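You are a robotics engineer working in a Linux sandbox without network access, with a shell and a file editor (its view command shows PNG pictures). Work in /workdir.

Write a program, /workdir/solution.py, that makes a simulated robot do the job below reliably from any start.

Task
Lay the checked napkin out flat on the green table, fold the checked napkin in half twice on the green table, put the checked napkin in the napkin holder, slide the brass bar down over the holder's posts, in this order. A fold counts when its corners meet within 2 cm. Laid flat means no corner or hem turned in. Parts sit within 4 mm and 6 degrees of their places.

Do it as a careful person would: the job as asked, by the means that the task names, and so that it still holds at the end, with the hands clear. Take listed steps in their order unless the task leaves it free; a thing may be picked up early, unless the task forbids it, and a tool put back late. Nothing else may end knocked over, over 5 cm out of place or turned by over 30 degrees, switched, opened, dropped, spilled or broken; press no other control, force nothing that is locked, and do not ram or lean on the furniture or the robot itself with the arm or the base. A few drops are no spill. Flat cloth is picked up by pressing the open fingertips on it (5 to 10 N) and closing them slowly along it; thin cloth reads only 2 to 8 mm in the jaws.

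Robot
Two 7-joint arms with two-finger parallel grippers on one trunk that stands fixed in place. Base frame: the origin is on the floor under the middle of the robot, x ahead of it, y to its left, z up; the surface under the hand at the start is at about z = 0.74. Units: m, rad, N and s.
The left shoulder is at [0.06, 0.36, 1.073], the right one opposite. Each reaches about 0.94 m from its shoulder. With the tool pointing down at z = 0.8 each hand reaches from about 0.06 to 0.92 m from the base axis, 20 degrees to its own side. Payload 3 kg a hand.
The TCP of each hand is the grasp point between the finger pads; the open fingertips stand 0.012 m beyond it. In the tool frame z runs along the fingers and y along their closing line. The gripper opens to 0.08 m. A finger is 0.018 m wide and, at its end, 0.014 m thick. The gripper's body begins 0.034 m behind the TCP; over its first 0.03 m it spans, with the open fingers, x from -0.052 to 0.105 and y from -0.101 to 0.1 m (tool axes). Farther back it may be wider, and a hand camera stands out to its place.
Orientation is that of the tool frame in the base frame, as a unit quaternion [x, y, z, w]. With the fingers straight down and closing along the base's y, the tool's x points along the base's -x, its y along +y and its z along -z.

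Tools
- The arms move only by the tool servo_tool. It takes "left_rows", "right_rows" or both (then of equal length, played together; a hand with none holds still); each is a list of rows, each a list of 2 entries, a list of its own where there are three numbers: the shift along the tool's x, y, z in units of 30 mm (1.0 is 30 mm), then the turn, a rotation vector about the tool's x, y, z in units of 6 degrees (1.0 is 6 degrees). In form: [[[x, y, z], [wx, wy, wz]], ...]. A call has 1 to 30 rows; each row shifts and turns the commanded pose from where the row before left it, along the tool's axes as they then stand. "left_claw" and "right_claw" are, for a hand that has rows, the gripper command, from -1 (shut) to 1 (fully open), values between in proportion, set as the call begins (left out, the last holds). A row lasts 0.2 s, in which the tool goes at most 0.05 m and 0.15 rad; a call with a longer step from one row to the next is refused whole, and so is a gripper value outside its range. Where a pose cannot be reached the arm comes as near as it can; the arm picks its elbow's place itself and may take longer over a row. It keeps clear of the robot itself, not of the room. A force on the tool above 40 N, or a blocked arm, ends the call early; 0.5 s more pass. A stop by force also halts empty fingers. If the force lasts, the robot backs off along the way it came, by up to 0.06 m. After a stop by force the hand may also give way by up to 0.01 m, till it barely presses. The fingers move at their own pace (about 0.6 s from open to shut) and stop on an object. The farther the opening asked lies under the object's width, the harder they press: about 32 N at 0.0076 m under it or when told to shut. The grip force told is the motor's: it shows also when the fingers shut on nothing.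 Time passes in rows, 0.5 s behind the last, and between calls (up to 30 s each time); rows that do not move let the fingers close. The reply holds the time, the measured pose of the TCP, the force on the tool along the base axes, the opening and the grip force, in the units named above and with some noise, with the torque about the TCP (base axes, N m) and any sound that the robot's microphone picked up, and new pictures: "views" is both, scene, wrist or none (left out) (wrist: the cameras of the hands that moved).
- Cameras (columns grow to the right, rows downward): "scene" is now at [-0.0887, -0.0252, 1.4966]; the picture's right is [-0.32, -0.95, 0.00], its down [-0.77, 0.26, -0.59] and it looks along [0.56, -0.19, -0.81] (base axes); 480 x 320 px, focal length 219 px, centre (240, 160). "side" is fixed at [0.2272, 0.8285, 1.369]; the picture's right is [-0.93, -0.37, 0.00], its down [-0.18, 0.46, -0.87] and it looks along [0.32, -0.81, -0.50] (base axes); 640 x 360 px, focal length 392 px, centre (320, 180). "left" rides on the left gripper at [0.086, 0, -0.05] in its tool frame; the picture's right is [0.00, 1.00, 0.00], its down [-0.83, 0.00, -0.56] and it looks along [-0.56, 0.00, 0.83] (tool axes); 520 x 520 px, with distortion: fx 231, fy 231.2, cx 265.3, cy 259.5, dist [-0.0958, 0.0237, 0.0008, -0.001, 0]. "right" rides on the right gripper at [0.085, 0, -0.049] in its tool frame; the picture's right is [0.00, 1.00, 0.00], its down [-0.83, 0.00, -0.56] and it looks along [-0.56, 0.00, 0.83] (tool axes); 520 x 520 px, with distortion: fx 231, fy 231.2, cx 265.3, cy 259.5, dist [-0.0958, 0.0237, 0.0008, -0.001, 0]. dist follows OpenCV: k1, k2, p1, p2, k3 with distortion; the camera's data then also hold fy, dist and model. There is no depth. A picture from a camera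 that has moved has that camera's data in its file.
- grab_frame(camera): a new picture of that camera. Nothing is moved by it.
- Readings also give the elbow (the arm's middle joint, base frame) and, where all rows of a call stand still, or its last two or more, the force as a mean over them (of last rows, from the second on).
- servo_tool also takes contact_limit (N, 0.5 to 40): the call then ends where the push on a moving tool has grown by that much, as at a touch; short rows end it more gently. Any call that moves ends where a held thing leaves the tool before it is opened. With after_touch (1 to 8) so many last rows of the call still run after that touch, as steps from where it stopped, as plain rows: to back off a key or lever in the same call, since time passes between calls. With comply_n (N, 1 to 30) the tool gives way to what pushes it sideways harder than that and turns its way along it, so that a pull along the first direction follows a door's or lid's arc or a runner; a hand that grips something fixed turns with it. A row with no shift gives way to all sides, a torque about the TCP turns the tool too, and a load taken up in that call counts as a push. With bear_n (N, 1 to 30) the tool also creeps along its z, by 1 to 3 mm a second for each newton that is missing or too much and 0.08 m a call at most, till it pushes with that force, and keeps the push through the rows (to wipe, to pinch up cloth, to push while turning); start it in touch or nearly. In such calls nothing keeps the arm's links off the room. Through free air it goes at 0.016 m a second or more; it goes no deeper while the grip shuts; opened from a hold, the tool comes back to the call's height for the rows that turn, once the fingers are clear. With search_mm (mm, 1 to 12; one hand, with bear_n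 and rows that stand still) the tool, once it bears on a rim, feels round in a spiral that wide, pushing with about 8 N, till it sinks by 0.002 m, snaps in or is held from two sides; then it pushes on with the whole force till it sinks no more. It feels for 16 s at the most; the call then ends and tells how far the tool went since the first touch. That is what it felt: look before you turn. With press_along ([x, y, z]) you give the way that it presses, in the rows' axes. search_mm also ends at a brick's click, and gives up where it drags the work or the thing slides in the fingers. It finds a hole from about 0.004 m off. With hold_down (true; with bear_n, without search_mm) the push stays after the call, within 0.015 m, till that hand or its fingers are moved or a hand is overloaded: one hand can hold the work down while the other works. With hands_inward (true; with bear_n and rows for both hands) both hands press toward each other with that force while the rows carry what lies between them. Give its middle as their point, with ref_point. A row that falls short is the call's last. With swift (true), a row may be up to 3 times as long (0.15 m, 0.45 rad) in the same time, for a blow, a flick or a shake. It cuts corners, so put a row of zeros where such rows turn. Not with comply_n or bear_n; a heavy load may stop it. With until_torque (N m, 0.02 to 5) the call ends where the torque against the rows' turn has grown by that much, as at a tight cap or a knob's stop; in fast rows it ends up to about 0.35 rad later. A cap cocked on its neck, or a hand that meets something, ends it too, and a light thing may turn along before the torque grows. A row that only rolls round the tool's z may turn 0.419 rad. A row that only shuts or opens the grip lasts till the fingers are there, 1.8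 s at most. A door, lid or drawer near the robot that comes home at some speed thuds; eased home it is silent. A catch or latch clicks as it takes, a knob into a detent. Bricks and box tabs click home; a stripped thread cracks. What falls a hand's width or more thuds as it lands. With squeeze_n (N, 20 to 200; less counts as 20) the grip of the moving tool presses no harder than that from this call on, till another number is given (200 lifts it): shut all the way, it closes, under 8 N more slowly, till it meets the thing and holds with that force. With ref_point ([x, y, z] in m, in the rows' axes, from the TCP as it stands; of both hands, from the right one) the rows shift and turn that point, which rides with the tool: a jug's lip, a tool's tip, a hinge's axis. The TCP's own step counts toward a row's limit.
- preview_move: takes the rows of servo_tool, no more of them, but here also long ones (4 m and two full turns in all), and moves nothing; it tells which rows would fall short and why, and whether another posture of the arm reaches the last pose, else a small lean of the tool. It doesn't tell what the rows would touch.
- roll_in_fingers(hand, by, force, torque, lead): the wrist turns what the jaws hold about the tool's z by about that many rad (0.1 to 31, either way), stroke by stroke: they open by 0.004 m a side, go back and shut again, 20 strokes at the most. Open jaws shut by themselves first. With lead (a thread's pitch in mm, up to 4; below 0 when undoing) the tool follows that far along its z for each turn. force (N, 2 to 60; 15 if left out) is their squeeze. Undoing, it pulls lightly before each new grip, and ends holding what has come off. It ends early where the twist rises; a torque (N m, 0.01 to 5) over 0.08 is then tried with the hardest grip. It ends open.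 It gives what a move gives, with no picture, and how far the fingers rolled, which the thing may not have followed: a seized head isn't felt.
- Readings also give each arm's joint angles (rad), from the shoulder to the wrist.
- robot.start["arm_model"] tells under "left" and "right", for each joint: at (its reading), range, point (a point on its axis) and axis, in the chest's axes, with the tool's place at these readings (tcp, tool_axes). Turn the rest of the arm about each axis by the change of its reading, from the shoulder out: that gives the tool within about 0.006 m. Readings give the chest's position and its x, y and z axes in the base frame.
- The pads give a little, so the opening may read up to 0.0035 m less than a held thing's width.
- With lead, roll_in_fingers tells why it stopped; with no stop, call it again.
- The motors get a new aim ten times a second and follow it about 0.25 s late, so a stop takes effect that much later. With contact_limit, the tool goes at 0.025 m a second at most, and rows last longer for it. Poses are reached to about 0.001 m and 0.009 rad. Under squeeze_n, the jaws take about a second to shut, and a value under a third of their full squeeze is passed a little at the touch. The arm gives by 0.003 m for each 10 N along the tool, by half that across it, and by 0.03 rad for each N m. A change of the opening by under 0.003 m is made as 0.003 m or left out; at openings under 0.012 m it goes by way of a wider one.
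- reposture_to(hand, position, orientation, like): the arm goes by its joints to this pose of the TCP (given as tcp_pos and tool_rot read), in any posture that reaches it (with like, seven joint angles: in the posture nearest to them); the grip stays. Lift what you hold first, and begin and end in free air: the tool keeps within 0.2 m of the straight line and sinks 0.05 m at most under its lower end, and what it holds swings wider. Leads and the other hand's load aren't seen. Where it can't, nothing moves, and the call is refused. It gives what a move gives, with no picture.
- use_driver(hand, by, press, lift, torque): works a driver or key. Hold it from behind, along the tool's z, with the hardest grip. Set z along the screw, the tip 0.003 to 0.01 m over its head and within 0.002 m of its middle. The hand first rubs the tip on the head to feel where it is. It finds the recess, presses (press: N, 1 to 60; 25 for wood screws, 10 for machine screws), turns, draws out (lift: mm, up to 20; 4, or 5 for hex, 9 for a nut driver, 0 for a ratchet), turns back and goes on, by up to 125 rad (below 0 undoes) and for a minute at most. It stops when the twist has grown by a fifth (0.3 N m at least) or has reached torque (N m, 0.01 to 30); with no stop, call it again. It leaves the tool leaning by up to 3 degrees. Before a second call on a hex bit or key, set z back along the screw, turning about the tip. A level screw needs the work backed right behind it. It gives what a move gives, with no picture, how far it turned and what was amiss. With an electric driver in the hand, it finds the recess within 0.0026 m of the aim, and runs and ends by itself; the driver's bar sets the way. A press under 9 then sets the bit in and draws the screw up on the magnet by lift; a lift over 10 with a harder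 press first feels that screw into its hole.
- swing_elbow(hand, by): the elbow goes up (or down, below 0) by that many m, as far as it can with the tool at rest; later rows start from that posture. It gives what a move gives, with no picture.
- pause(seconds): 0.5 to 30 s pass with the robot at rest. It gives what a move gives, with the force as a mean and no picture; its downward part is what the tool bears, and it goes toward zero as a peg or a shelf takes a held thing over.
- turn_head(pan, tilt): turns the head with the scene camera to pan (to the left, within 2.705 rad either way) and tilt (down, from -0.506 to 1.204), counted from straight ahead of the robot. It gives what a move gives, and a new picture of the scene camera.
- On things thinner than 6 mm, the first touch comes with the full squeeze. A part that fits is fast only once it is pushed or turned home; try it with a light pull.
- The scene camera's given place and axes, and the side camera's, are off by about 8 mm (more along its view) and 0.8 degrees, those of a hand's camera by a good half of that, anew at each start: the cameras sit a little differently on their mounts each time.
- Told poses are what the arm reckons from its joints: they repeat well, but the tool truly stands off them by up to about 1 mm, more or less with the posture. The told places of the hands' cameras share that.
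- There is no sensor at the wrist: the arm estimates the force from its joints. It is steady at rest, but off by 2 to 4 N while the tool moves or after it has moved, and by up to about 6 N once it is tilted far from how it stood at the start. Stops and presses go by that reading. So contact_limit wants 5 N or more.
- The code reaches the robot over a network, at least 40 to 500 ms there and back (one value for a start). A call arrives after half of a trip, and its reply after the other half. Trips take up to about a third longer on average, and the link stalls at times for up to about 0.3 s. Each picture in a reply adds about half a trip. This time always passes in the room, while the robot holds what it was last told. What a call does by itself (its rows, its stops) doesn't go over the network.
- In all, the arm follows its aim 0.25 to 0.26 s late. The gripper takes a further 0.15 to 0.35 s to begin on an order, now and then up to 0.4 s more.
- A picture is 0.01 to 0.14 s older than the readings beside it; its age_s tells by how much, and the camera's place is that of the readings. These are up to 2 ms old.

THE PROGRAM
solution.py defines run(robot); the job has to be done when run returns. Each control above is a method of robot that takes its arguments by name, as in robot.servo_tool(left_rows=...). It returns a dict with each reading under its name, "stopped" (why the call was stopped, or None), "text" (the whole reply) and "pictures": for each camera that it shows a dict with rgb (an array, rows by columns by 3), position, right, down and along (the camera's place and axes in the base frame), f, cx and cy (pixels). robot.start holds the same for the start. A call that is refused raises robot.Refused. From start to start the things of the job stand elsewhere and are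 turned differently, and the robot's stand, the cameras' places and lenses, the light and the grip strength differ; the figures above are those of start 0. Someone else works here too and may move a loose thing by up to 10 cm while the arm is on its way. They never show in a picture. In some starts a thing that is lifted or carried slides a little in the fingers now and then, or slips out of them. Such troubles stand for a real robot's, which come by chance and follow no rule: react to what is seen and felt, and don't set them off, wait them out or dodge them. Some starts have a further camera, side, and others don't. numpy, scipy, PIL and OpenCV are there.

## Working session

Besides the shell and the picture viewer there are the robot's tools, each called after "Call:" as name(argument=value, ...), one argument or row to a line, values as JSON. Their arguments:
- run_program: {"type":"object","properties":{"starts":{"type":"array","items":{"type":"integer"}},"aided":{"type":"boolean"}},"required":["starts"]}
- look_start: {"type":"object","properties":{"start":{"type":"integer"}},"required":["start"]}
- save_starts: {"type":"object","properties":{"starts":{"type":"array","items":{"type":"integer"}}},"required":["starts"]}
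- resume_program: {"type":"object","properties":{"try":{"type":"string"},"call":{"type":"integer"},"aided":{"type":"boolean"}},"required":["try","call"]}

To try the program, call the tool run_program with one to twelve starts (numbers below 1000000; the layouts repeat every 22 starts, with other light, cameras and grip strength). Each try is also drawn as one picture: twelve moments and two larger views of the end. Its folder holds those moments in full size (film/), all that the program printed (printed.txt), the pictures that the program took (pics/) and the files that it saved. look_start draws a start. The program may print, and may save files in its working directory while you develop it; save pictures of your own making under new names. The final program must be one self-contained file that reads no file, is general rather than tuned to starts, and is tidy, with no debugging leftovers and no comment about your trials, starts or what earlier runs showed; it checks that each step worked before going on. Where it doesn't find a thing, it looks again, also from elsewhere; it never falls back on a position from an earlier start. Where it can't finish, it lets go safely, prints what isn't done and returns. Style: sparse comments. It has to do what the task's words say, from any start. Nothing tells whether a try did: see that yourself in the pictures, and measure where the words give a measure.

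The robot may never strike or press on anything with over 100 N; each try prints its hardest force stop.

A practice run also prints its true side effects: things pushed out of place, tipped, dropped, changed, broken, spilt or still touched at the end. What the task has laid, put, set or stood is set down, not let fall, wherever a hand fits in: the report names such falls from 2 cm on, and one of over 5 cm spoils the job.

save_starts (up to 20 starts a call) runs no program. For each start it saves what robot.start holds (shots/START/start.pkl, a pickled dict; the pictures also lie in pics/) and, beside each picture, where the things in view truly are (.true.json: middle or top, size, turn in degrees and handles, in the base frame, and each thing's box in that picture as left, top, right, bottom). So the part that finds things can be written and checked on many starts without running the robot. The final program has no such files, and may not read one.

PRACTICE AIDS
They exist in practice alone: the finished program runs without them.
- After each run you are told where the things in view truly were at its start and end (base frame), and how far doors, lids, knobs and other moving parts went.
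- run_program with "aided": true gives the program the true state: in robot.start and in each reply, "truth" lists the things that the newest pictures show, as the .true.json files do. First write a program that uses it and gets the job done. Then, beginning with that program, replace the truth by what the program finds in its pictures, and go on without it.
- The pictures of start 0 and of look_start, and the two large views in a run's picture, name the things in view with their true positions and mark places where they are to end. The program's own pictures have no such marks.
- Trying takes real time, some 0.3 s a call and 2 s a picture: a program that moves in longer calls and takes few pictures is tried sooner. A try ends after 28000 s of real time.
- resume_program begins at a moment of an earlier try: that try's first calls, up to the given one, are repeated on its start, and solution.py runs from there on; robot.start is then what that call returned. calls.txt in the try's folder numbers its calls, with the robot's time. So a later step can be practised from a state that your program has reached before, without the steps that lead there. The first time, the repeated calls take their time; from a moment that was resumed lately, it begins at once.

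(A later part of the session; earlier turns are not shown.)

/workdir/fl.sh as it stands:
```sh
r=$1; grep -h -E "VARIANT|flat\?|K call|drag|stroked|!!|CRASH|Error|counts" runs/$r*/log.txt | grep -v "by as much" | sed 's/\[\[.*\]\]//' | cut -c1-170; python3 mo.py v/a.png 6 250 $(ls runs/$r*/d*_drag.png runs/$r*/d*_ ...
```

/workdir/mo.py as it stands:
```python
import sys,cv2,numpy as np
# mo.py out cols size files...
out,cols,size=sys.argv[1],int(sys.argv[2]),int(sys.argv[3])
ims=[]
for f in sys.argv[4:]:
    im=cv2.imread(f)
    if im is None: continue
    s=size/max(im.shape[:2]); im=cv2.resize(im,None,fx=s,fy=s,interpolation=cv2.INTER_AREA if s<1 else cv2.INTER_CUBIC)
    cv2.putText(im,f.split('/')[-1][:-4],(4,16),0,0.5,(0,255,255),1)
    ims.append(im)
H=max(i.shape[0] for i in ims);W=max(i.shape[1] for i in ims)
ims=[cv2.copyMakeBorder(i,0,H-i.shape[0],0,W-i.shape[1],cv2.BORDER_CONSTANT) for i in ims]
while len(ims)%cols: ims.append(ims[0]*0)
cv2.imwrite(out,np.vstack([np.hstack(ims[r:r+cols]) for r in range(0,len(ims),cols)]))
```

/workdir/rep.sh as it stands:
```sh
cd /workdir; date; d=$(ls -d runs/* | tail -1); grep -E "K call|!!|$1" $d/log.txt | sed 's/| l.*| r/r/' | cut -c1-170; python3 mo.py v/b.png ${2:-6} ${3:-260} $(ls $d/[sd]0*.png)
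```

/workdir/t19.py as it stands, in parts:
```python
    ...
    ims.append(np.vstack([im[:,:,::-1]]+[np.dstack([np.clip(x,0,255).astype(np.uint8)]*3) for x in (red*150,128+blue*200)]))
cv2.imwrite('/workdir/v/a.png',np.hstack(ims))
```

```bash
cd /workdir; for s in 1 8 9 10 7 3 4 5 6; do echo "== $s"; grep -h -E "folded\?|GAPS|smooth |in\?" runs/118_start$s/log.txt | sed 's/ at \[.*//; s/GAPS //; s/folded? //; s/^ *//' | cut -c1-150 | tr '\n' '|' | sed 's/|FOLDED/ F/g; s/|smooth/ sm/g' | tr '|' '\n'; done
```

```text
== 1
0.1712 0.3417 fill 0.974 F max 26 21[-1, 16, -15] 30[-19, 18, -4] top 0.757 sm 0.69
0.1700 0.3403 fill 0.978 F max 25 21[16, 2, -14] 30[20, 16, -6] top 0.756 sm 0.70
loose max 56 10[50, -1, -7] 20[56, 2, -10] 21[6, 4, -3] top 0.773
0.1731 0.1860 fill 0.933 F max 26 10[-26, 2, -2] 20[-19, 5, -3] 21[7, 3, -1] top 0.763
== 8
0.1758 0.3419 fill 0.963 F max 20 21[13, -16, 16] 30[3, -4, 1] top 0.758 sm 0.75
0.1753 0.3427 fill 0.963 F max 19 21[-17, -9, 17] 30[-6, -2, 1] top 0.758 sm 0.74
loose max 66 20[-66, 2, 10] 30[-6, -2, 1] 32[60, -4, -9] top 0.767
0.1716 0.1853 fill 0.920 F max 14 20[7, 8, 2] 30[-3, -2, 0] 32[-11, -10, -2] top 0.764
== 9
0.1755 0.3434 fill 0.953 F max 12 21[1, 8, 2] 30[11, 4, -3] top 0.758 sm 0.75
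0.1743 0.3428 fill 0.957 F max 11 21[7, -3, 2] 30[4, -11, -4] top 0.757 sm 0.75
loose max 17 21[3, -1, 1] 31[-14, 2, 12] 32[-17, 3, 11] top 0.771
0.1597 0.1754 fill 0.968 F max 9 21[4, -1, 1] 31[3, 7, 17] 32[-1, 8, 16] top 0.777 sm -0.35
== 10
0.1754 0.3426 fill 0.968 F max 5 21[-5, -2, 0] 30[-3, -2, -1] top 0.757 sm 0.75
0.1763 0.3432 fill 0.962 F max 5 21[-2, 5, 0] 30[-2, 3, -1] top 0.754 sm 0.74
loose max 117 10[-40, 29, 13] 21[-73, 92, -10] 30[-1, 2, -2] 31[39, -27, -15] top 0.781
0.1781 0.1801 fill 0.956 F max 15 10[6, 14, 12] 30[-1, 2, -1] 31[-7, -12, -13] top 0.772 sm 0.29
0.1960 0.2128 fill 0.786 F max 14 10[-13, 5, 12] 30[-1, -2, -1] 31[12, -7, -13] top 0.772
== 7
0.1764 0.3422 fill 0.959 F max 9 10[-6, 7, 14] 32[-6, 4, -3] top 0.755 sm 0.76
0.1753 0.3430 fill 0.956 F max 9 10[7, 5, 14] 32[5, 7, -3] top 0.755 sm 0.76
0.1755 0.3429 fill 0.957 F max 10 10[7, 5, 14] 32[6, 8, -3] top 0.755 sm 0.77
loose max 69 21[52, -43, -15] 31[58, -38, -19] 32[6, 4, -4] top 0.779
0.1934 0.2093 fill 0.806 F max 62 21[40, -45, -10] 31[46, -42, -14] 32[6, 4, -4] top 0.779
== 3
0.1730 0.3422 fill 0.977 F max 11 10[-3, -2, -6] 32[9, 6, 0] top 0.759 sm 0.75
0.1735 0.3423 fill 0.971 F max 10 10[-2, 5, -5] 32[5, -9, 0] top 0.759 sm 0.73
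loose max 36 10[-3, 3, -5] 20[-31, 18, 16] 21[-28, 15, 21] 30[-13, 10, 17] 31[-10, 7, 22] 32[18, -8, 1] top 0.763
0.1759 0.1790 fill 0.970 F max 19 10[-2, 3, -3] 20[-10, 16, 7] 21[-8, 13, 10] 30[0, 10, 5] 31[2, 7, 8] 32[9, -6, -2] top 0.757 sm 0.52
0.1748 0.1808 fill 0.966 F max 19 10[-3, -2, -4] 20[-16, -10, 6] 21[-13, -9, 10] 30[-9, 0, 5] 31[-7, 2, 9] 32[7, 11, -1] top 0.757 sm 0.55
0.1749 0.1793 fill 0.966 F max 19 10[-2, -3, -4] 20[-9, -17, 6] 21[-7, -13, 10] 30[-9, -5, 4] 31[-7, -2, 8] 32[0, 12, -2] top 0.757 sm 0.54
STOWED max 33 10[-12, -1, 7] 20[-8, -31, 0] 21[4, -30, -7] 30[1, -9, 0] 31[13, -8, -7] 32[9, 22, 0] top 0.783
in? 0.161 0.161 0.090 sm 0.73
== 4
0.1752 0.3455 fill 0.958 F max 13 21[2, 1, 0] 30[12, 5, 0] top 0.759 sm 0.76
0.1742 0.3441 fill 0.962 F max 12 21[1, -2, 0] 30[4, -11, 0] top 0.757 sm 0.74
loose max 28 10[17, -21, -18] 20[17, -23, -18] 21[0, -1, 0] 30[19, -10, 2] 31[2, 11, 20] 32[2, 13, 20] top 0.762
0.1752 0.1773 fill 0.973 F max 20 10[-5, -18, -12] 20[-5, -19, -12] 21[0, -1, 0] 30[5, -6, 0] 31[10, 11, 12] 32[10, 13, 12] top 0.759 sm 0.40
0.1746 0.1786 fill 0.970 F max 20 10[17, -6, -12] 20[19, -6, -12] 21[1, 0, 0] 30[7, 4, 0] 31[-10, 10, 12] 32[-12, 10, 12] top 0.758 sm 0.48
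0.1742 0.1787 fill 0.966 F max 22 10[20, 3, -12] 20[21, 3, -12] 21[1, 1, 0] 30[5, 7, 0] 31[-15, 4, 12] 32[-16, 4, 12] top 0.758 sm 0.53
STOWED max 13 10[-8, 10, 4] 20[-7, 8, 3] 21[2, -3, -1] 30[1, 6, 1] 31[9, -4, -3] 32[8, -1, -2] top 0.77
in? 0.165 0.166 0.088 sm 0.70
== 5
0.1750 0.3427 fill 0.967 F max 13 21[-13, 4, 0] 30[-6, -6, 0] top 0.754 sm 0.74
0.1738 0.3445 fill 0.964 F max 13 21[4, 13, 0] 30[-5, 7, 0] top 0.753 sm 0.73
loose max 70 10[9, 13, 4] 20[-61, 21, 5] 21[-69, 8, 1] 30[-4, 6, 0] 31[-12, -7, -4] 32[57, -15, -5] top 0.766
0.1731 0.1777 fill 0.979 F max 23 10[7, 13, 0] 20[0, 23, 5] 21[-7, 10, 5] 30[-4, 6, 0] 31[-12, -8, 0] 32[-5, -18, -5] top 0.758 sm 0.63
0.1728 0.1784 fill 0.978 F max 25 10[-14, 8, 0] 20[-25, 1, 5] 21[-11, -7, 5] 30[-6, -4, 0] 31[8, -12, 0] 32[19, -4, -5] top 0.757 sm 0.66
0.1733 0.1780 fill 0.976 F max 25 10[-16, 2, 0] 20[-24, -9, 4] 21[-7, -11, 4] 30[-4, -6, 0] 31[13, -8, 0] 32[20, 3, -4] top 0.757 sm 0.70
STOWED max 16 10[3, -4, -3] 20[0, -14, -4] 21[-3, -10, -1] 30[5, -16, 8] 31[1, -12, 11] 32[5, -2, 12] top 0.775
in? 0.156 0.164 0.083 sm 0.74
== 6
0.1724 0.3408 fill 0.955 F max 17 10[-6, -16, -4] 32[5, 4, 0] top 0.757 sm 0.71
0.1721 0.3422 fill 0.937 F max 16 10[-11, 12, -2] 32[4, -6, 0] top 0.758 sm 0.70
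loose max 32 10[-10, 11, -6] 20[-29, 14, 17] 21[-19, 3, 23] 30[-25, 7, 18] 31[-15, -3, 24] 32[4, -6, 1] top 0.765
0.1760 0.1762 fill 0.976 F max 17 10[-8, 8, -8] 20[-14, 9, 4] 21[-5, 1, 12] 30[-12, 5, 4] 31[-4, -3, 12] 32[2, -5, 0] top 0.756 sm 0.46
0.1759 0.1791 fill 0.967 F max 17 10[-8, -8, -8] 20[-9, -14, 5] 21[-1, -6, 13] 30[-4, -13, 4] 31[4, -5, 12] 32[5, 2, -1] top 0.756 sm 0.39
0.1750 0.1777 fill 0.965 F max 18 10[-2, -13, -8] 20[-1, -18, 6] 21[1, -5, 14] 30[2, -14, 5] 31[4, -1, 13] 32[3, 4, -1] top 0.756 sm 0.40
STOWED max 33 10[14, -18, 9] 20[-18, -27, -1] 21[-32, -9, -10] 30[9, -19, 0] 31[-5, -2, -9] 32[27, 7, 1] top 0.777
in? 0.165 0.172 0.093 sm 0.67
```

```bash
cd /workdir; ls runs/118_start3/pics | head -8; cat > pk.py <<'E'
# pk.py run 'regex of log line' : picture numbers by call order
import sys,glob,re,cv2,numpy as np
ims=[]
for s in sys.argv[2:]:
    d='/workdir/runs/%s_start%s/'%(sys.argv[1],s); fs=sorted(glob.glob(d+'d*.png'),key=lambda f:int(re.search(r'/d(\d+)_',f)[1]))
    for i,f in enumerate(fs[:-1]):
        if f.endswith('_end.png') and 'folded' in fs[i+1]:
            im=cv2.resize(cv2.imread(fs[i+1])[100:280,100:280],(360,360),interpolation=cv2.INTER_CUBIC); cv2.putText(im,s,(4,20),0,.7,(0,255,255),2); ims.append(im)
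while len(ims)%5: ims.append(ims[0]*0)
cv2.imwrite('/workdir/v/a.png',np.vstack([np.hstack(ims[r:r+5]) for r in range(0,len(ims),5)]))
E
python3 pk.py 118 1 3 4 5 6 7 8 9 10; grep -n "grab_frame" runs/118_start5/calls.txt | sed -n '20,30p' | cut -c1-120; ls runs/118_start5/pics | wc -l
```

```text
000_left.json
000_left.png
000_right.json
000_right.png
000_scene.json
000_scene.png
000_side.json
000_side.png
173:173 301.2 s grab_frame
184:184 315.5 s grab_frame
194:194 327.6 s grab_frame
213:213 360.2 s grab_frame
223:223 376.8 s grab_frame
241:241 404.2 s grab_frame
256:256 423.4 s grab_frame
258:258 427.4 s grab_frame
268:268 443.2 s grab_frame
278:278 458.6 s grab_frame
300:300 506.9 s grab_frame
90
```

View /workdir/v/a.png

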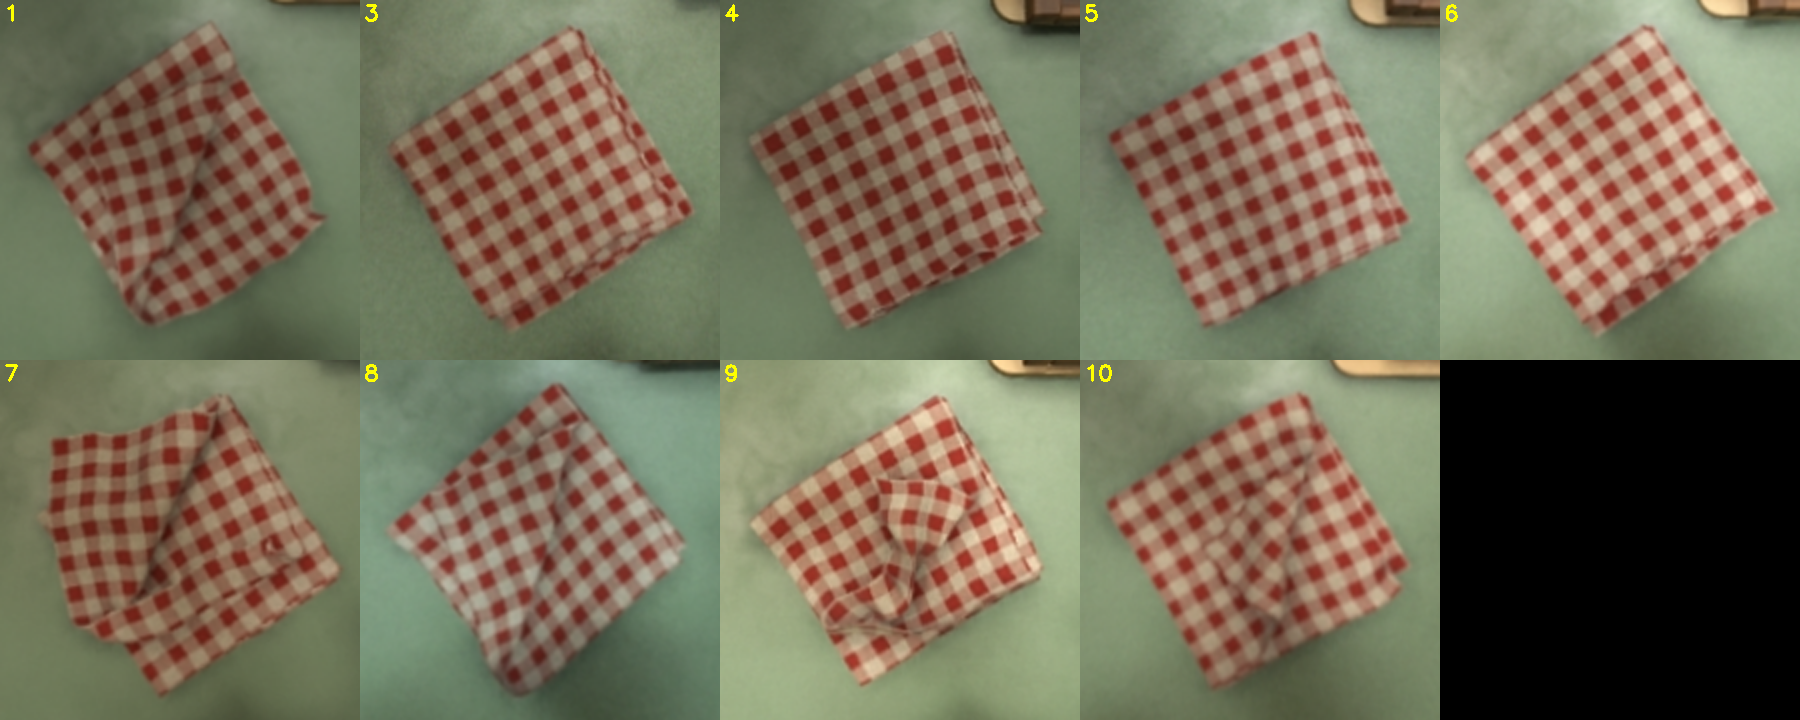

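```bash
cd /workdir; for s in 1 7 8 9 10 3 4 5 6; do echo "== $s"; grep -h -B8 "GAPS loose" runs/118_start$s/log.txt | grep -E "touch|shut|lift|laid|!!" | grep -v hardest | cut -c1-170; done; grep -h "VARIANT" runs/{098,099,10[0-8]}*/log.txt | cut -c1-200; cat src/xpinch.py | head -50
```

```text
== 1
touch4 [-9.  1.] t1159 | l [ 0.448 -0.342  0.756] Fz19.5 g0.049 0.1 | r [ 0.509 -0.453  0.756] Fz17.7 g0.049 0.2
shut t1169 | l [ 0.465 -0.335  0.757] Fz15.4 g0.0084 13.0 | r [ 0.529 -0.443  0.756] Fz20.1 g0.0053 3.2
lift t1170 | l [ 0.484 -0.32   0.774] Fz-0.7 g0.0022 23.8 | r [ 0.546 -0.432  0.778] Fz-0.7 g0.0025 23.7
laid t1175 | l [ 0.669 -0.207  0.77 ] Fz4.1 g0.0022 24.1 | r [ 0.734 -0.32   0.768] Fz5.1 g0.0028 24.5
== 7
touch5 [3. 2.] t516 | l [ 0.485 -0.33   0.756] Fz18.6 g0.0489 0.1 | r [ 0.553 -0.439  0.756] Fz18.6 g0.0492 0.3
shut t525 | l [ 0.502 -0.321  0.756] Fz15.7 g0.009 19.5 | r [ 0.573 -0.429  0.756] Fz16.5 g0.0021 12.0
lift t527 | l [ 0.52  -0.307  0.774] Fz-0.8 g0.0024 33.2 | r [ 0.589 -0.416  0.778] Fz0.8 g0.0021 11.4
laid t532 | l [ 0.703 -0.19   0.766] Fz0.3 g0.0024 32.9 | r [ 0.773 -0.302  0.766] Fz1.5 g0.0021 11.8
== 8
touch6 [26. -0.] t1149 | l [ 0.516 -0.311  0.755] Fz18.4 g0.049 0.2 | r [ 0.592 -0.413  0.756] Fz19.6 g0.049 0.1
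shut t1158 | l [ 0.531 -0.302  0.756] Fz18.2 g0.013 23.4 | r [ 0.609 -0.402  0.756] Fz18.6 g0.0085 14.5
lift t1160 | l [ 0.549 -0.285  0.771] Fz-1.0 g0.0126 22.9 | r [ 0.625 -0.388  0.776] Fz-1.7 g0.0019 24.7
laid t1164 | l [ 0.718 -0.149  0.767] Fz0.9 g0.0126 21.9 | r [ 0.793 -0.253  0.766] Fz-0.3 g0.0019 25.1
== 9
touch4 [10. -0.] t912 | l [ 0.458 -0.354  0.756] Fz18.1 g0.0489 0.1 | r [ 0.517 -0.455  0.755] Fz18.4 g0.0489 0.1
shut t919 | l [ 0.477 -0.345  0.756] Fz16.0 g0.0027 9.7 | r [ 0.537 -0.445  0.755] Fz20.0 g0.0032 27.8
lift t920 | l [ 0.494 -0.331  0.773] Fz-2.1 g0.0022 8.6 | r [ 0.553 -0.433  0.777] Fz-0.6 g0.002 27.5
   !! 526 servo_tool 924.7 stopped in row 17 (left hand): the force on the tool passed its limit at 40 N (the readings are from after the stop); the commanded pose is now
   !! 527 servo_tool 925.7 stopped in row 1 (left hand): the force on the tool passed its limit at 40 N (the readings are from after the stop); the commanded pose is now 
laid t926 | l [ 0.678 -0.221  0.775] Fz-0.9 g0.0022 8.6 | r [ 0.739 -0.327  0.771] Fz-0.2 g0.002 28.5
== 10
touch4 [ 12. -20.] t471 | l [ 0.517 -0.312  0.755] Fz18.3 g0.0489 0.1 | r [ 0.589 -0.413  0.755] Fz19.8 g0.0486 0.0
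shut t480 | l [ 0.534 -0.301  0.756] Fz17.2 g0.0036 11.1 | r [ 0.607 -0.402  0.755] Fz14.8 g0.0096 27.7
lift t482 | l [ 0.551 -0.287  0.774] Fz-0.6 g0.0033 10.9 | r [ 0.624 -0.389  0.779] Fz-1.4 g0.0039 9.5
laid t486 | l [ 0.728 -0.155  0.766] Fz0.1 g0.0033 10.6 | r [ 0.803 -0.26   0.765] Fz0.0 g0.0039 9.9
== 3
touch4 [  9. -22.] t338 | l [ 0.481 -0.333  0.757] Fz19.2 g0.049 0.1 | r [ 0.549 -0.437  0.756] Fz18.7 g0.0487 0.1
shut t348 | l [ 0.498 -0.325  0.757] Fz14.7 g0.0065 10.4 | r [ 0.567 -0.426  0.756] Fz18.0 g0.0102 23.0
lift t350 | l [ 0.517 -0.309  0.775] Fz-1.4 g0.0022 26.3 | r [ 0.584 -0.414  0.779] Fz-1.3 g0.0031 4.3
laid t353 | l [ 0.7   -0.19   0.769] Fz4.8 g0.0022 26.0 | r [ 0.769 -0.296  0.767] Fz1.6 g0.0028 4.1
== 4
shut t299 | l [ 0.464 -0.34   0.756] Fz14.8 g0.0065 9.9 | r [ 0.535 -0.453  0.755] Fz20.0 g0.0046 37.7
lift t301 | l [ 0.483 -0.327  0.775] Fz-0.2 g0.0023 37.9 | r [ 0.552 -0.441  0.777] Fz-1.7 g0.0023 37.7
laid t304 | l [ 0.675 -0.22   0.772] Fz5.5 g0.0025 37.8 | r [ 0.745 -0.336  0.767] Fz-0.1 g0.0023 37.7
== 5
touch4 [  2. -19.] t389 | l [ 0.452 -0.345  0.756] Fz18.3 g0.0489 0.0 | r [ 0.512 -0.462  0.755] Fz19.2 g0.0489 0.1
shut t395 | l [ 0.47  -0.338  0.756] Fz16.7 g0.0048 6.6 | r [ 0.532 -0.454  0.755] Fz19.6 g0.0078 15.7
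lift t397 | l [ 0.489 -0.324  0.773] Fz-1.8 g0.0048 7.0 | r [ 0.55  -0.442  0.777] Fz0.0 g0.0027 33.8
laid t401 | l [ 0.676 -0.214  0.767] Fz-3.3 g0.0048 7.5 | r [ 0.74  -0.337  0.767] Fz3.2 g0.0029 34.5
== 6
touch4 [ 25. -19.] t1001 | l [ 0.515 -0.313  0.755] Fz17.2 g0.0484 0.0 | r [ 0.586 -0.415  0.755] Fz19.6 g0.0487 0.1
shut t1009 | l [ 0.532 -0.303  0.756] Fz15.1 g0.0081 12.8 | r [ 0.605 -0.405  0.755] Fz16.2 g0.0073 13.6
lift t1010 | l [ 0.549 -0.288  0.774] Fz0.9 g0.0048 5.8 | r [ 0.621 -0.391  0.778] Fz-1.6 g0.0042 6.5
laid t1015 | l [ 0.726 -0.162  0.768] Fz4.4 g0.0048 5.6 | r [ 0.799 -0.267  0.765] Fz0.4 g0.0045 6.5
=== VARIANT br(j,-1,COMB)
=== VARIANT br(j,1,COMB)
=== VARIANT br(j,-1,LEAN,hang=25)
=== VARIANT br(j,-1,LOW)
=== VARIANT j.fold_strip() and stow(j,210)
=== VARIANT pl(j)
=== VARIANT pl(j,(.012,.068),14)
=== VARIANT pl(j,force=20,pics=0)
=== VARIANT pl(j,(.004,.05),20,pics=0)
=== VARIANT pl(j,(.011,.05),20,pics=0)
=== VARIANT pl(j,(-.004,.047),10,inset=.01,pics=0)
def sides(b):
    b.call('grab_frame',camera='scene'); n=thing(b,'checked napkin')
    if not n: b.view('right'); n=thing(b,'checked napkin')
    k=np.array(n['own_corners'])[:,:2]; c=k.mean(0)
    L=sorted([p for p in k if (p-c)@W<0],key=lambda p:p@U); R=sorted([p for p in k if (p-c)@W>0],key=lambda p:p@U)
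    return dict(left=L,right=R)
def roll(b,h): return 1000*b.rot(h).apply([0,1,0])[2]
def tq(b,h): return np.array(b.s[h+'_torque'])@b.rot(h).apply([1,0,0])
def press(j,grips,g,F,balance=True):
    b=j.bot
    b.move(j.over(grips,.011,.006,.006),step=.03,**claws(grips,g))
    b.move(j.over(grips,.0055),step=.03)
    r0={h:(roll(b,h),tq(b,h)) for h in grips}; aim={h:roll(b,h) for h in grips}
    b.move({h:(b.pos(h)-(.0045+.00025*(F-4))*UP,None) for h in grips},step=.003)
    for i in range(6):
        lacks={h:F-b.force(h)[2] for h in grips}; off={h:(roll(b,h)-aim[h])*balance for h in grips}
        if all(abs(l)<1+.1*F for l in lacks.values()) and max(map(abs,off.values()))<1.2: break
        goals={h:(b.pos(h)-np.clip(.00025*l,-.004,.004)*UP,b.rot(h)*Rot.from_rotvec([-off[h]/1000,0,0])) for h,l in lacks.items()}
        for h in grips: aim[h]+=off[h]
        b.move(goals,step=.002)
    return r0,{h:(roll(b,h),tq(b,h),b.force(h)[2],i) for h in grips}
def pinch_bench(j,plan):
    b=j.bot; S=sides(b); first=True
    for g,F,mode in plan:
        mid={h:(S[h][0]+S[h][1])/2 for h in HANDS}; w=unit(mid['right']-mid['left'])
        grips=j.double_grip([mid['left']+.035*w,mid['right']-.035*w])
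        if first: b.move(j.approach(grips)); first=False
        r0,r1=press(j,grips,g,F,mode!='raw'); t0=b.s['t']
        b.jaws(HANDS,0)
        for _ in range(2):
            if any(b.gap(h)>.008 for h in HANDS): b.jaws(HANDS,0)
        t1=b.s['t']; T=sides(b); out=[]
        for h in HANDS:
            u=unit(S[h][1]-S[h][0]); d=[1000*(T[h][i]-S[h][i])@u for i in (0,1)]
            out.append('%s len%.0f d%+.0f%+.0f mis%+.0f g%.1f F%.0f>%.0f roll%+.0f>%+.0f>%+.0f tq%+.2f'%(h[0],1000*norm(S[h][1]-S[h][0]),*d,2000*((T[h][0]+T[h][1])/2-b.tips(h)[:2])@u,1000*b.gap(h),r1[h][2],b.force(h)[2],r0[h][0],r1[h][0],roll(b,h),r1[h][1]-r0[h][1]))
        log('PB g%.0f F%d %s it%d %.0fs |'%(1000*g,F,mode,r1['left'][3],t1-t0),' | '.join(out))
        b.move(j.over(grips,.007),**claws(HANDS,.025)); b.move(j.over(grips,.05))
        at=((mid['left']+mid['right'])/2-j.near)@U; i,s=(0,-1) if at>.225 else (1,1)
        ends=[T['left'][i]+.03*w-s*.02*U,T['right'][i]-.03*w-s*.02*U]
        grips=j.double_grip(ends)
        b.move(j.over(grips,.05,.011,.005,.003,.001,.0),step=.04,**claws(HANDS,.012))
        move=s*.08*U+W*(.165-((mid['left']+mid['right'])/2-j.near)@W)
        b.shift(HANDS,xyz(move,0),step=.01); f=b.force('left')[2],b.force('right')[2]; b.shift(HANDS,.03*UP); S=sides(b)
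        log('   reset',s,'%.3f'%at,f)
    b.shift(HANDS,.06*UP)
```

```bash
cd /workdir; for r in 103 104 105 106 107 108; do grep -h -E "VARIANT|AT (up|high|g)|shut" runs/$r*/log.txt | cut -c1-175; done; python3 mo.py v/a.png 6 250 $(ls runs/103*/s*.png runs/104*/s*.png | head -12) $(ls runs/10[5-8]*/s*_high.png)
```

```text
=== VARIANT pl(j)
   AT g39 [9, 23, 3] [4, 19, 5] [325, 26, 12] [330, 24, 1] tips [26, -1, 5] g 0.0385 top 0.753 max 326
   AT g27 [12, 23, 2] [20, 17, 2] [325, 26, 12] [330, 24, 1] tips [33, -2, 6] g 0.0273 top 0.757 max 318
   AT g15 [7, 22, 2] [32, 14, 2] [325, 26, 12] [330, 24, 1] tips [38, -1, 6] g 0.0136 top 0.76 max 323
   AT g0 [10, 22, 1] [42, 14, 3] [325, 26, 12] [330, 24, 1] tips [43, -2, 6] g 0.0049 top 0.76 max 320
shut t624 | l [ 0.494 -0.328  0.757] Fz7.7 g0.0049 5.5 | r [ 0.567 -0.427  0.756] Fz9.8 g0.0063 8.4
   AT up [6, 2, 1] [65, 16, 27] [325, 26, 12] [330, 24, 1] tips [65, -1, 30] g 0.0021 top 0.787 max 324
   AT high [40, -37, 1] [94, 16, 68] [325, 26, 12] [330, 24, 1] tips [94, 0, 70] g 0.0021 top 0.827 max 297
=== VARIANT pl(j,(.012,.068),14)
   AT g44 [18, 24, 0] [13, 21, 1] [325, 28, 12] [331, 25, 1] tips [46, -1, 6] g 0.0437 top 0.759 max 318
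   AT g32 [30, 22, 0] [25, 20, 1] [324, 27, 12] [331, 24, 1] tips [51, -1, 5] g 0.0318 top 0.764 max 306
   AT g20 [39, 23, 0] [37, 22, 1] [324, 27, 12] [331, 24, 1] tips [57, -1, 6] g 0.0196 top 0.764 max 294
   AT g0 [43, 22, 1] [63, 21, 1] [321, 33, 12] [327, 29, 1] tips [65, -2, 6] g 0.0032 top 0.763 max 284
shut t624 | l [ 0.513 -0.315  0.757] Fz11.5 g0.0032 11.9 | r [ 0.585 -0.415  0.756] Fz14.0 g0.0024 8.2
   AT up [65, 17, 4] [85, 23, 23] [321, 33, 12] [327, 29, 1] tips [86, 0, 28] g 0.0028 top 0.783 max 262
   AT high [95, 16, 43] [115, 23, 63] [321, 33, 12] [327, 29, 1] tips [116, 0, 68] g 0.0028 top 0.823 max 232
=== VARIANT pl(j,force=20,pics=0)
shut t626 | l [ 0.494 -0.332  0.757] Fz17.1 g0.0066 11.0 | r [ 0.568 -0.429  0.755] Fz19.7 g0.0084 11.2
   AT up [65, 22, 21] [65, 20, 51] [325, 28, 12] [330, 25, 1] tips [66, 0, 23] g 0.0021 top 0.791 max 266
   AT high [94, 21, 61] [93, 20, 90] [325, 28, 12] [330, 25, 1] tips [95, 0, 63] g 0.0021 top 0.83 max 237
=== VARIANT pl(j,(.004,.05),20,pics=0)
shut t622 | l [ 0.496 -0.328  0.757] Fz17.2 g0.0028 16.4 | r [ 0.57  -0.427  0.756] Fz18.1 g0.0077 19.5
   AT up [66, 20, 20] [66, 20, 25] [326, 28, 12] [331, 25, 1] tips [67, 0, 25] g 0.0024 top 0.781 max 265
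   AT high [97, 20, 59] [97, 20, 64] [326, 28, 12] [331, 25, 1] tips [97, 0, 64] g 0.0024 top 0.821 max 234
=== VARIANT pl(j,(.011,.05),20,pics=0)
shut t622 | l [ 0.496 -0.328  0.757] Fz17.6 g0.0018 42.6 | r [ 0.57  -0.426  0.756] Fz17.2 g0.0059 5.4
   AT up [10, 22, 1] [14, 19, 2] [319, 32, 13] [330, 25, 1] tips [30, 0, 59] g 0.0385 top 0.762 max 320
   AT high [10, 22, 1] [14, 19, 2] [319, 32, 13] [330, 25, 1] tips [60, 1, 99] g 0.0385 top 0.762 max 320
=== VARIANT pl(j,(-.004,.047),10,inset=.01,pics=0)
shut t623 | l [ 0.488 -0.319  0.757] Fz9.1 g0.0073 7.9 | r [ 0.567 -0.427  0.755] Fz8.6 g0.0063 9.3
   AT up [6, -8, 5] [57, 6, 6] [324, 17, 12] [330, 14, 1] tips [65, 0, 30] g 0.0018 top 0.787 max 325
   AT high [31, -51, 1] [87, 6, 46] [324, 17, 12] [330, 14, 1] tips [95, 1, 70] g 0.0018 top 0.827 max 306
```

View /workdir/v/a.png

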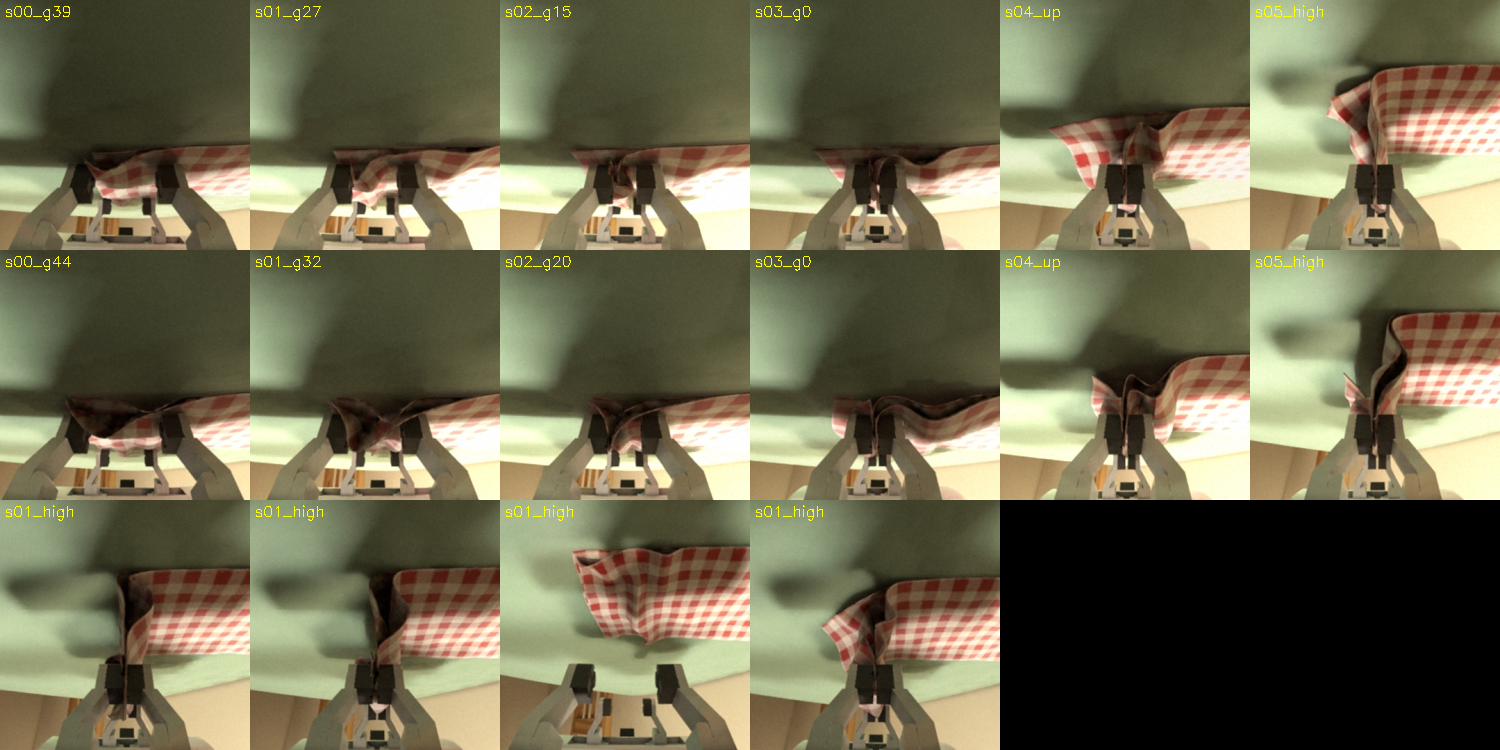

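```bash
cd /workdir; sed -n '/def fold_along_middle/,/def stow/p' src_089/job.py | grep -v '#dev' | head -90; for r in 05[2-9] 06[0-7] 08[0-9]; do for d in runs/${r}_*; do echo -n "$(basename $d | cut -c1-3): "; grep -h -E "VARIANT|GAPS" $d/log.txt | sed 's/=== VARIANT//; s/ *GAPS //; s/\(max [0-9]*\).*/\1/' | cut -c1-90 | tr '\n' ';' | cut -c1-230; echo; done; done
```

```text
    def fold_along_middle(self, grips):
        """Pinches the napkin up along its middle, so that its halves hang together, and lays them down."""
        if not self.pinch(grips, gaps=(0.045,), force=14):
            return False
        way = ((0, 0.19), (0.03, 0.155), (0.09, 0.11), (0.17, 0.06), (0.22, 0.035), (0.25, 0.022), (0.27, 0.013))
        up = grips["left"][0], 0.19, heading(self.chord())
        stations = self.first_fitting([[up] + [(self.track(top - s, 0.04), z, ACROSS) for s, z in way] for top in (0.42, 0.4, 0.38, 0.35)])
        self.carry(stations[:2], 0.03)
        self.bot.call("pause", seconds=1)
        self.lay(self.abreast(stations[2:]), 0.02)
        self.napkin = stations[-1][0] + self.chord() / 2 + 0.07 * U
        self.let_go(HANDS, 0.04)
        self.released, self.trailing = [], U
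        return True

    def is_folded(self, shape, length):
        """Tells whether the outline is half a napkin wide and this long, with no layer standing out."""
        short, long = map(norm, shape.sides())
        return 0.145 < short < SIDE / 2 + 0.016 and length - 0.025 < long < length + 0.018 and shape.area > 0.85 * short * long

    def shove(self, shape, goal, axis, turn):
        """Slides the folded napkin to the goal by its middle, with the fingertips on this axis, and turns it."""
        xy = shape.box().mean(0)
        self.stroke((xy, tool(either_way("right", xy, axis + turn / 2) - turn / 2)), goal, 10, 1.06 * turn)
        self.napkin = goal

    def far_edge(self, shape, inset):
        """A place near either end of the folded napkin's far edge, and the direction into the napkin from there."""
        left, right = self.corners(shape)[:1:-1]
        along = unit(right - left)
        inward = -left_of(along)
        return [shape.inside(p, inward, 0) for p in (left + inset * along, right - 0.016 * along)], inward

    def edge_grips(self, edge, inward, span):
        """Grips whose outer and inner fingers stand so far inside this edge."""
        grips = self.double_grip([p + np.mean(span) * inward for p in edge], slide=np.ptp(span) / 2 * inward)
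        return grips if self.reachable(grips) else None

    def gather_edge(self, grips, inward, span):
        """Pushes the edge against the inner fingers, so that all layers rise in one loop."""
        return self.pinch(grips, np.arange(np.ptp(span), 0.012, -0.012), 10, inward, 0.0022)

    def strip_place(self):
        """The place for the strip's middle, as far out as both hands can reach its far end."""
        for along, across in ((0.22, 0.105), (0.21, 0.1), (0.2, 0.095), (0.185, 0.09), (0.17, 0.09)):
            if self.edge_grips([self.track(along + SIDE / 2 + 0.012, across + side) for side in (-0.06, 0.07)], -U, END):
                break
        return self.track(along, across)

    def fold_over(self, shape, grips, edge, inward):
        """Lays the strip's far end on its near end, and smooths the hem down."""
        if not self.gather_edge(grips, inward, END):
            return False
        bot, across = self.bot, heading(self.chord())
        chord = np.mean([shape.inside(p + SIDE * inward, -inward, 0) - p for p in edge], 0)
        along, half, held = unit(chord), norm(chord) / 2, END[1]
        top, end = half - held - 0.015, 2 * half - held + 0.002
        way = ((held + 0.045, 0.05), (half - 0.02, top), (half + 0.02, top), (end - 0.035, 0.05), (end, 0.012))
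        self.lay(self.abreast([(edge[0] + s * along, z, across) for s, z in way]), 0.02)
        self.napkin = np.mean(edge, 0) + 0.75 * chord
        self.let_go(HANDS, 0.03)
        tilt = Rot.from_rotvec(xyz(-2 * left_of(along), 0), degrees=True)
        grips = {hand: (bot.tips(hand)[:2] - 0.03 * along, tilt * bot.rot(hand)) for hand in HANDS}
        bot.move(self.over(grips, 0.04), **claws(grips, 0.004))
        bot.move(self.over(grips, 0.02, 0.012), step=0.012)
        self.smooth(grips, along, 6)
        return True

    def fold_twice(self):
        """Tells whether both folds were made."""
        self.done = 0
        grips = self.flatten(self.midline_grips)
        self.done = 1
        if not self.fold_along_middle(grips):
            return False
        for _ in range(7):
            shape = self.survey()
            if not self.is_folded(shape, SIDE):
                return False
            axis = heading(shape.sides()[1])
            turn = wrap(heading(U) - axis - 45, 180) + 45
            edge, inward = self.far_edge(shape, 0.027)
            grips = abs(turn) < 15 and self.edge_grips(edge, inward, END)
            if not grips:
                self.shove(shape, self.strip_place(), axis, turn)
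                self.trailing = -W
            elif self.fold_over(shape, grips, edge, inward):
                return True
        return False

052: 
052: 
053: lifted max 0;hang max 22;FOLDED max 22;

054: 
055: 
056: lifted max 0;hang max 24;FOLDED max 8;FOLDED max 9;lifted max 16;hang max 42;FOLDED max 32;

057:  fold2(j,gaps=(.08,.055,.035,.08,.055,.035,.02),forces=(16,12));lifted max 23;hang max 40;FOLDED max 37;

058:  only(j,gaps=(.058,.04,.03,.02,.012),forces=(16,12));hang max 43;

059:  only(j,gaps=(.08,.055,.035,.028,.02,.012),forces=(30,12));hang max 39;

060:  solo(j,gaps=(.08,.055,.035,.02),forces=(12,));FOLDED max 62;

061:  solo(j,both=True,gaps=(.08,.055,.035,.02),forces=(16,12));hang max 42;FOLDED max 100;

062:  tab(j,go=False);

063:  about(j); tab2(j);

064:  ends(j,sense=-1);FOLDED max 23;

065:  ends(j,sense=-1,over=.03);FOLDED max 25;

066:  ends(j,sense=-1,over=.045);FOLDED max 11;

067:  ends(j,sense=-1,zend=.012);FOLDED max 12;

080:  one(j);FOLDED max 14;

081:  put(j);FOLDED max 31;

082:  put(j,irons=((0,-1,6),(.055,1,6)));FOLDED max 22;

083:  put(j,span=END,irons=((0,-1,6),(.055,1,6)));FOLDED max 29;

084:  put(j,span=END,edge="near",x_end=.045,irons=((0,-1,6),));FOLDED max 77;

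085:  toedge(j);FOLDED max 105;FOLDED max 104;

086:  put(j,irons=((-.01,.02,-1,6),(.06,.045,1,6),(-.01,.055,1,6)));FOLDED max 26;

087:  put2(j,irons=((-.01,-1,6),(.06,1,6),(-.01,1,6)));FOLDED max 64;

088:  behind(j); low(j,irons=((0,0,-1,6),));FOLDED max 35;

089:  behind(j); low(j,span=(-.004,.07),x_end=-.025,irons=((.01,0,-1,6),));FOLDED max 53;
```

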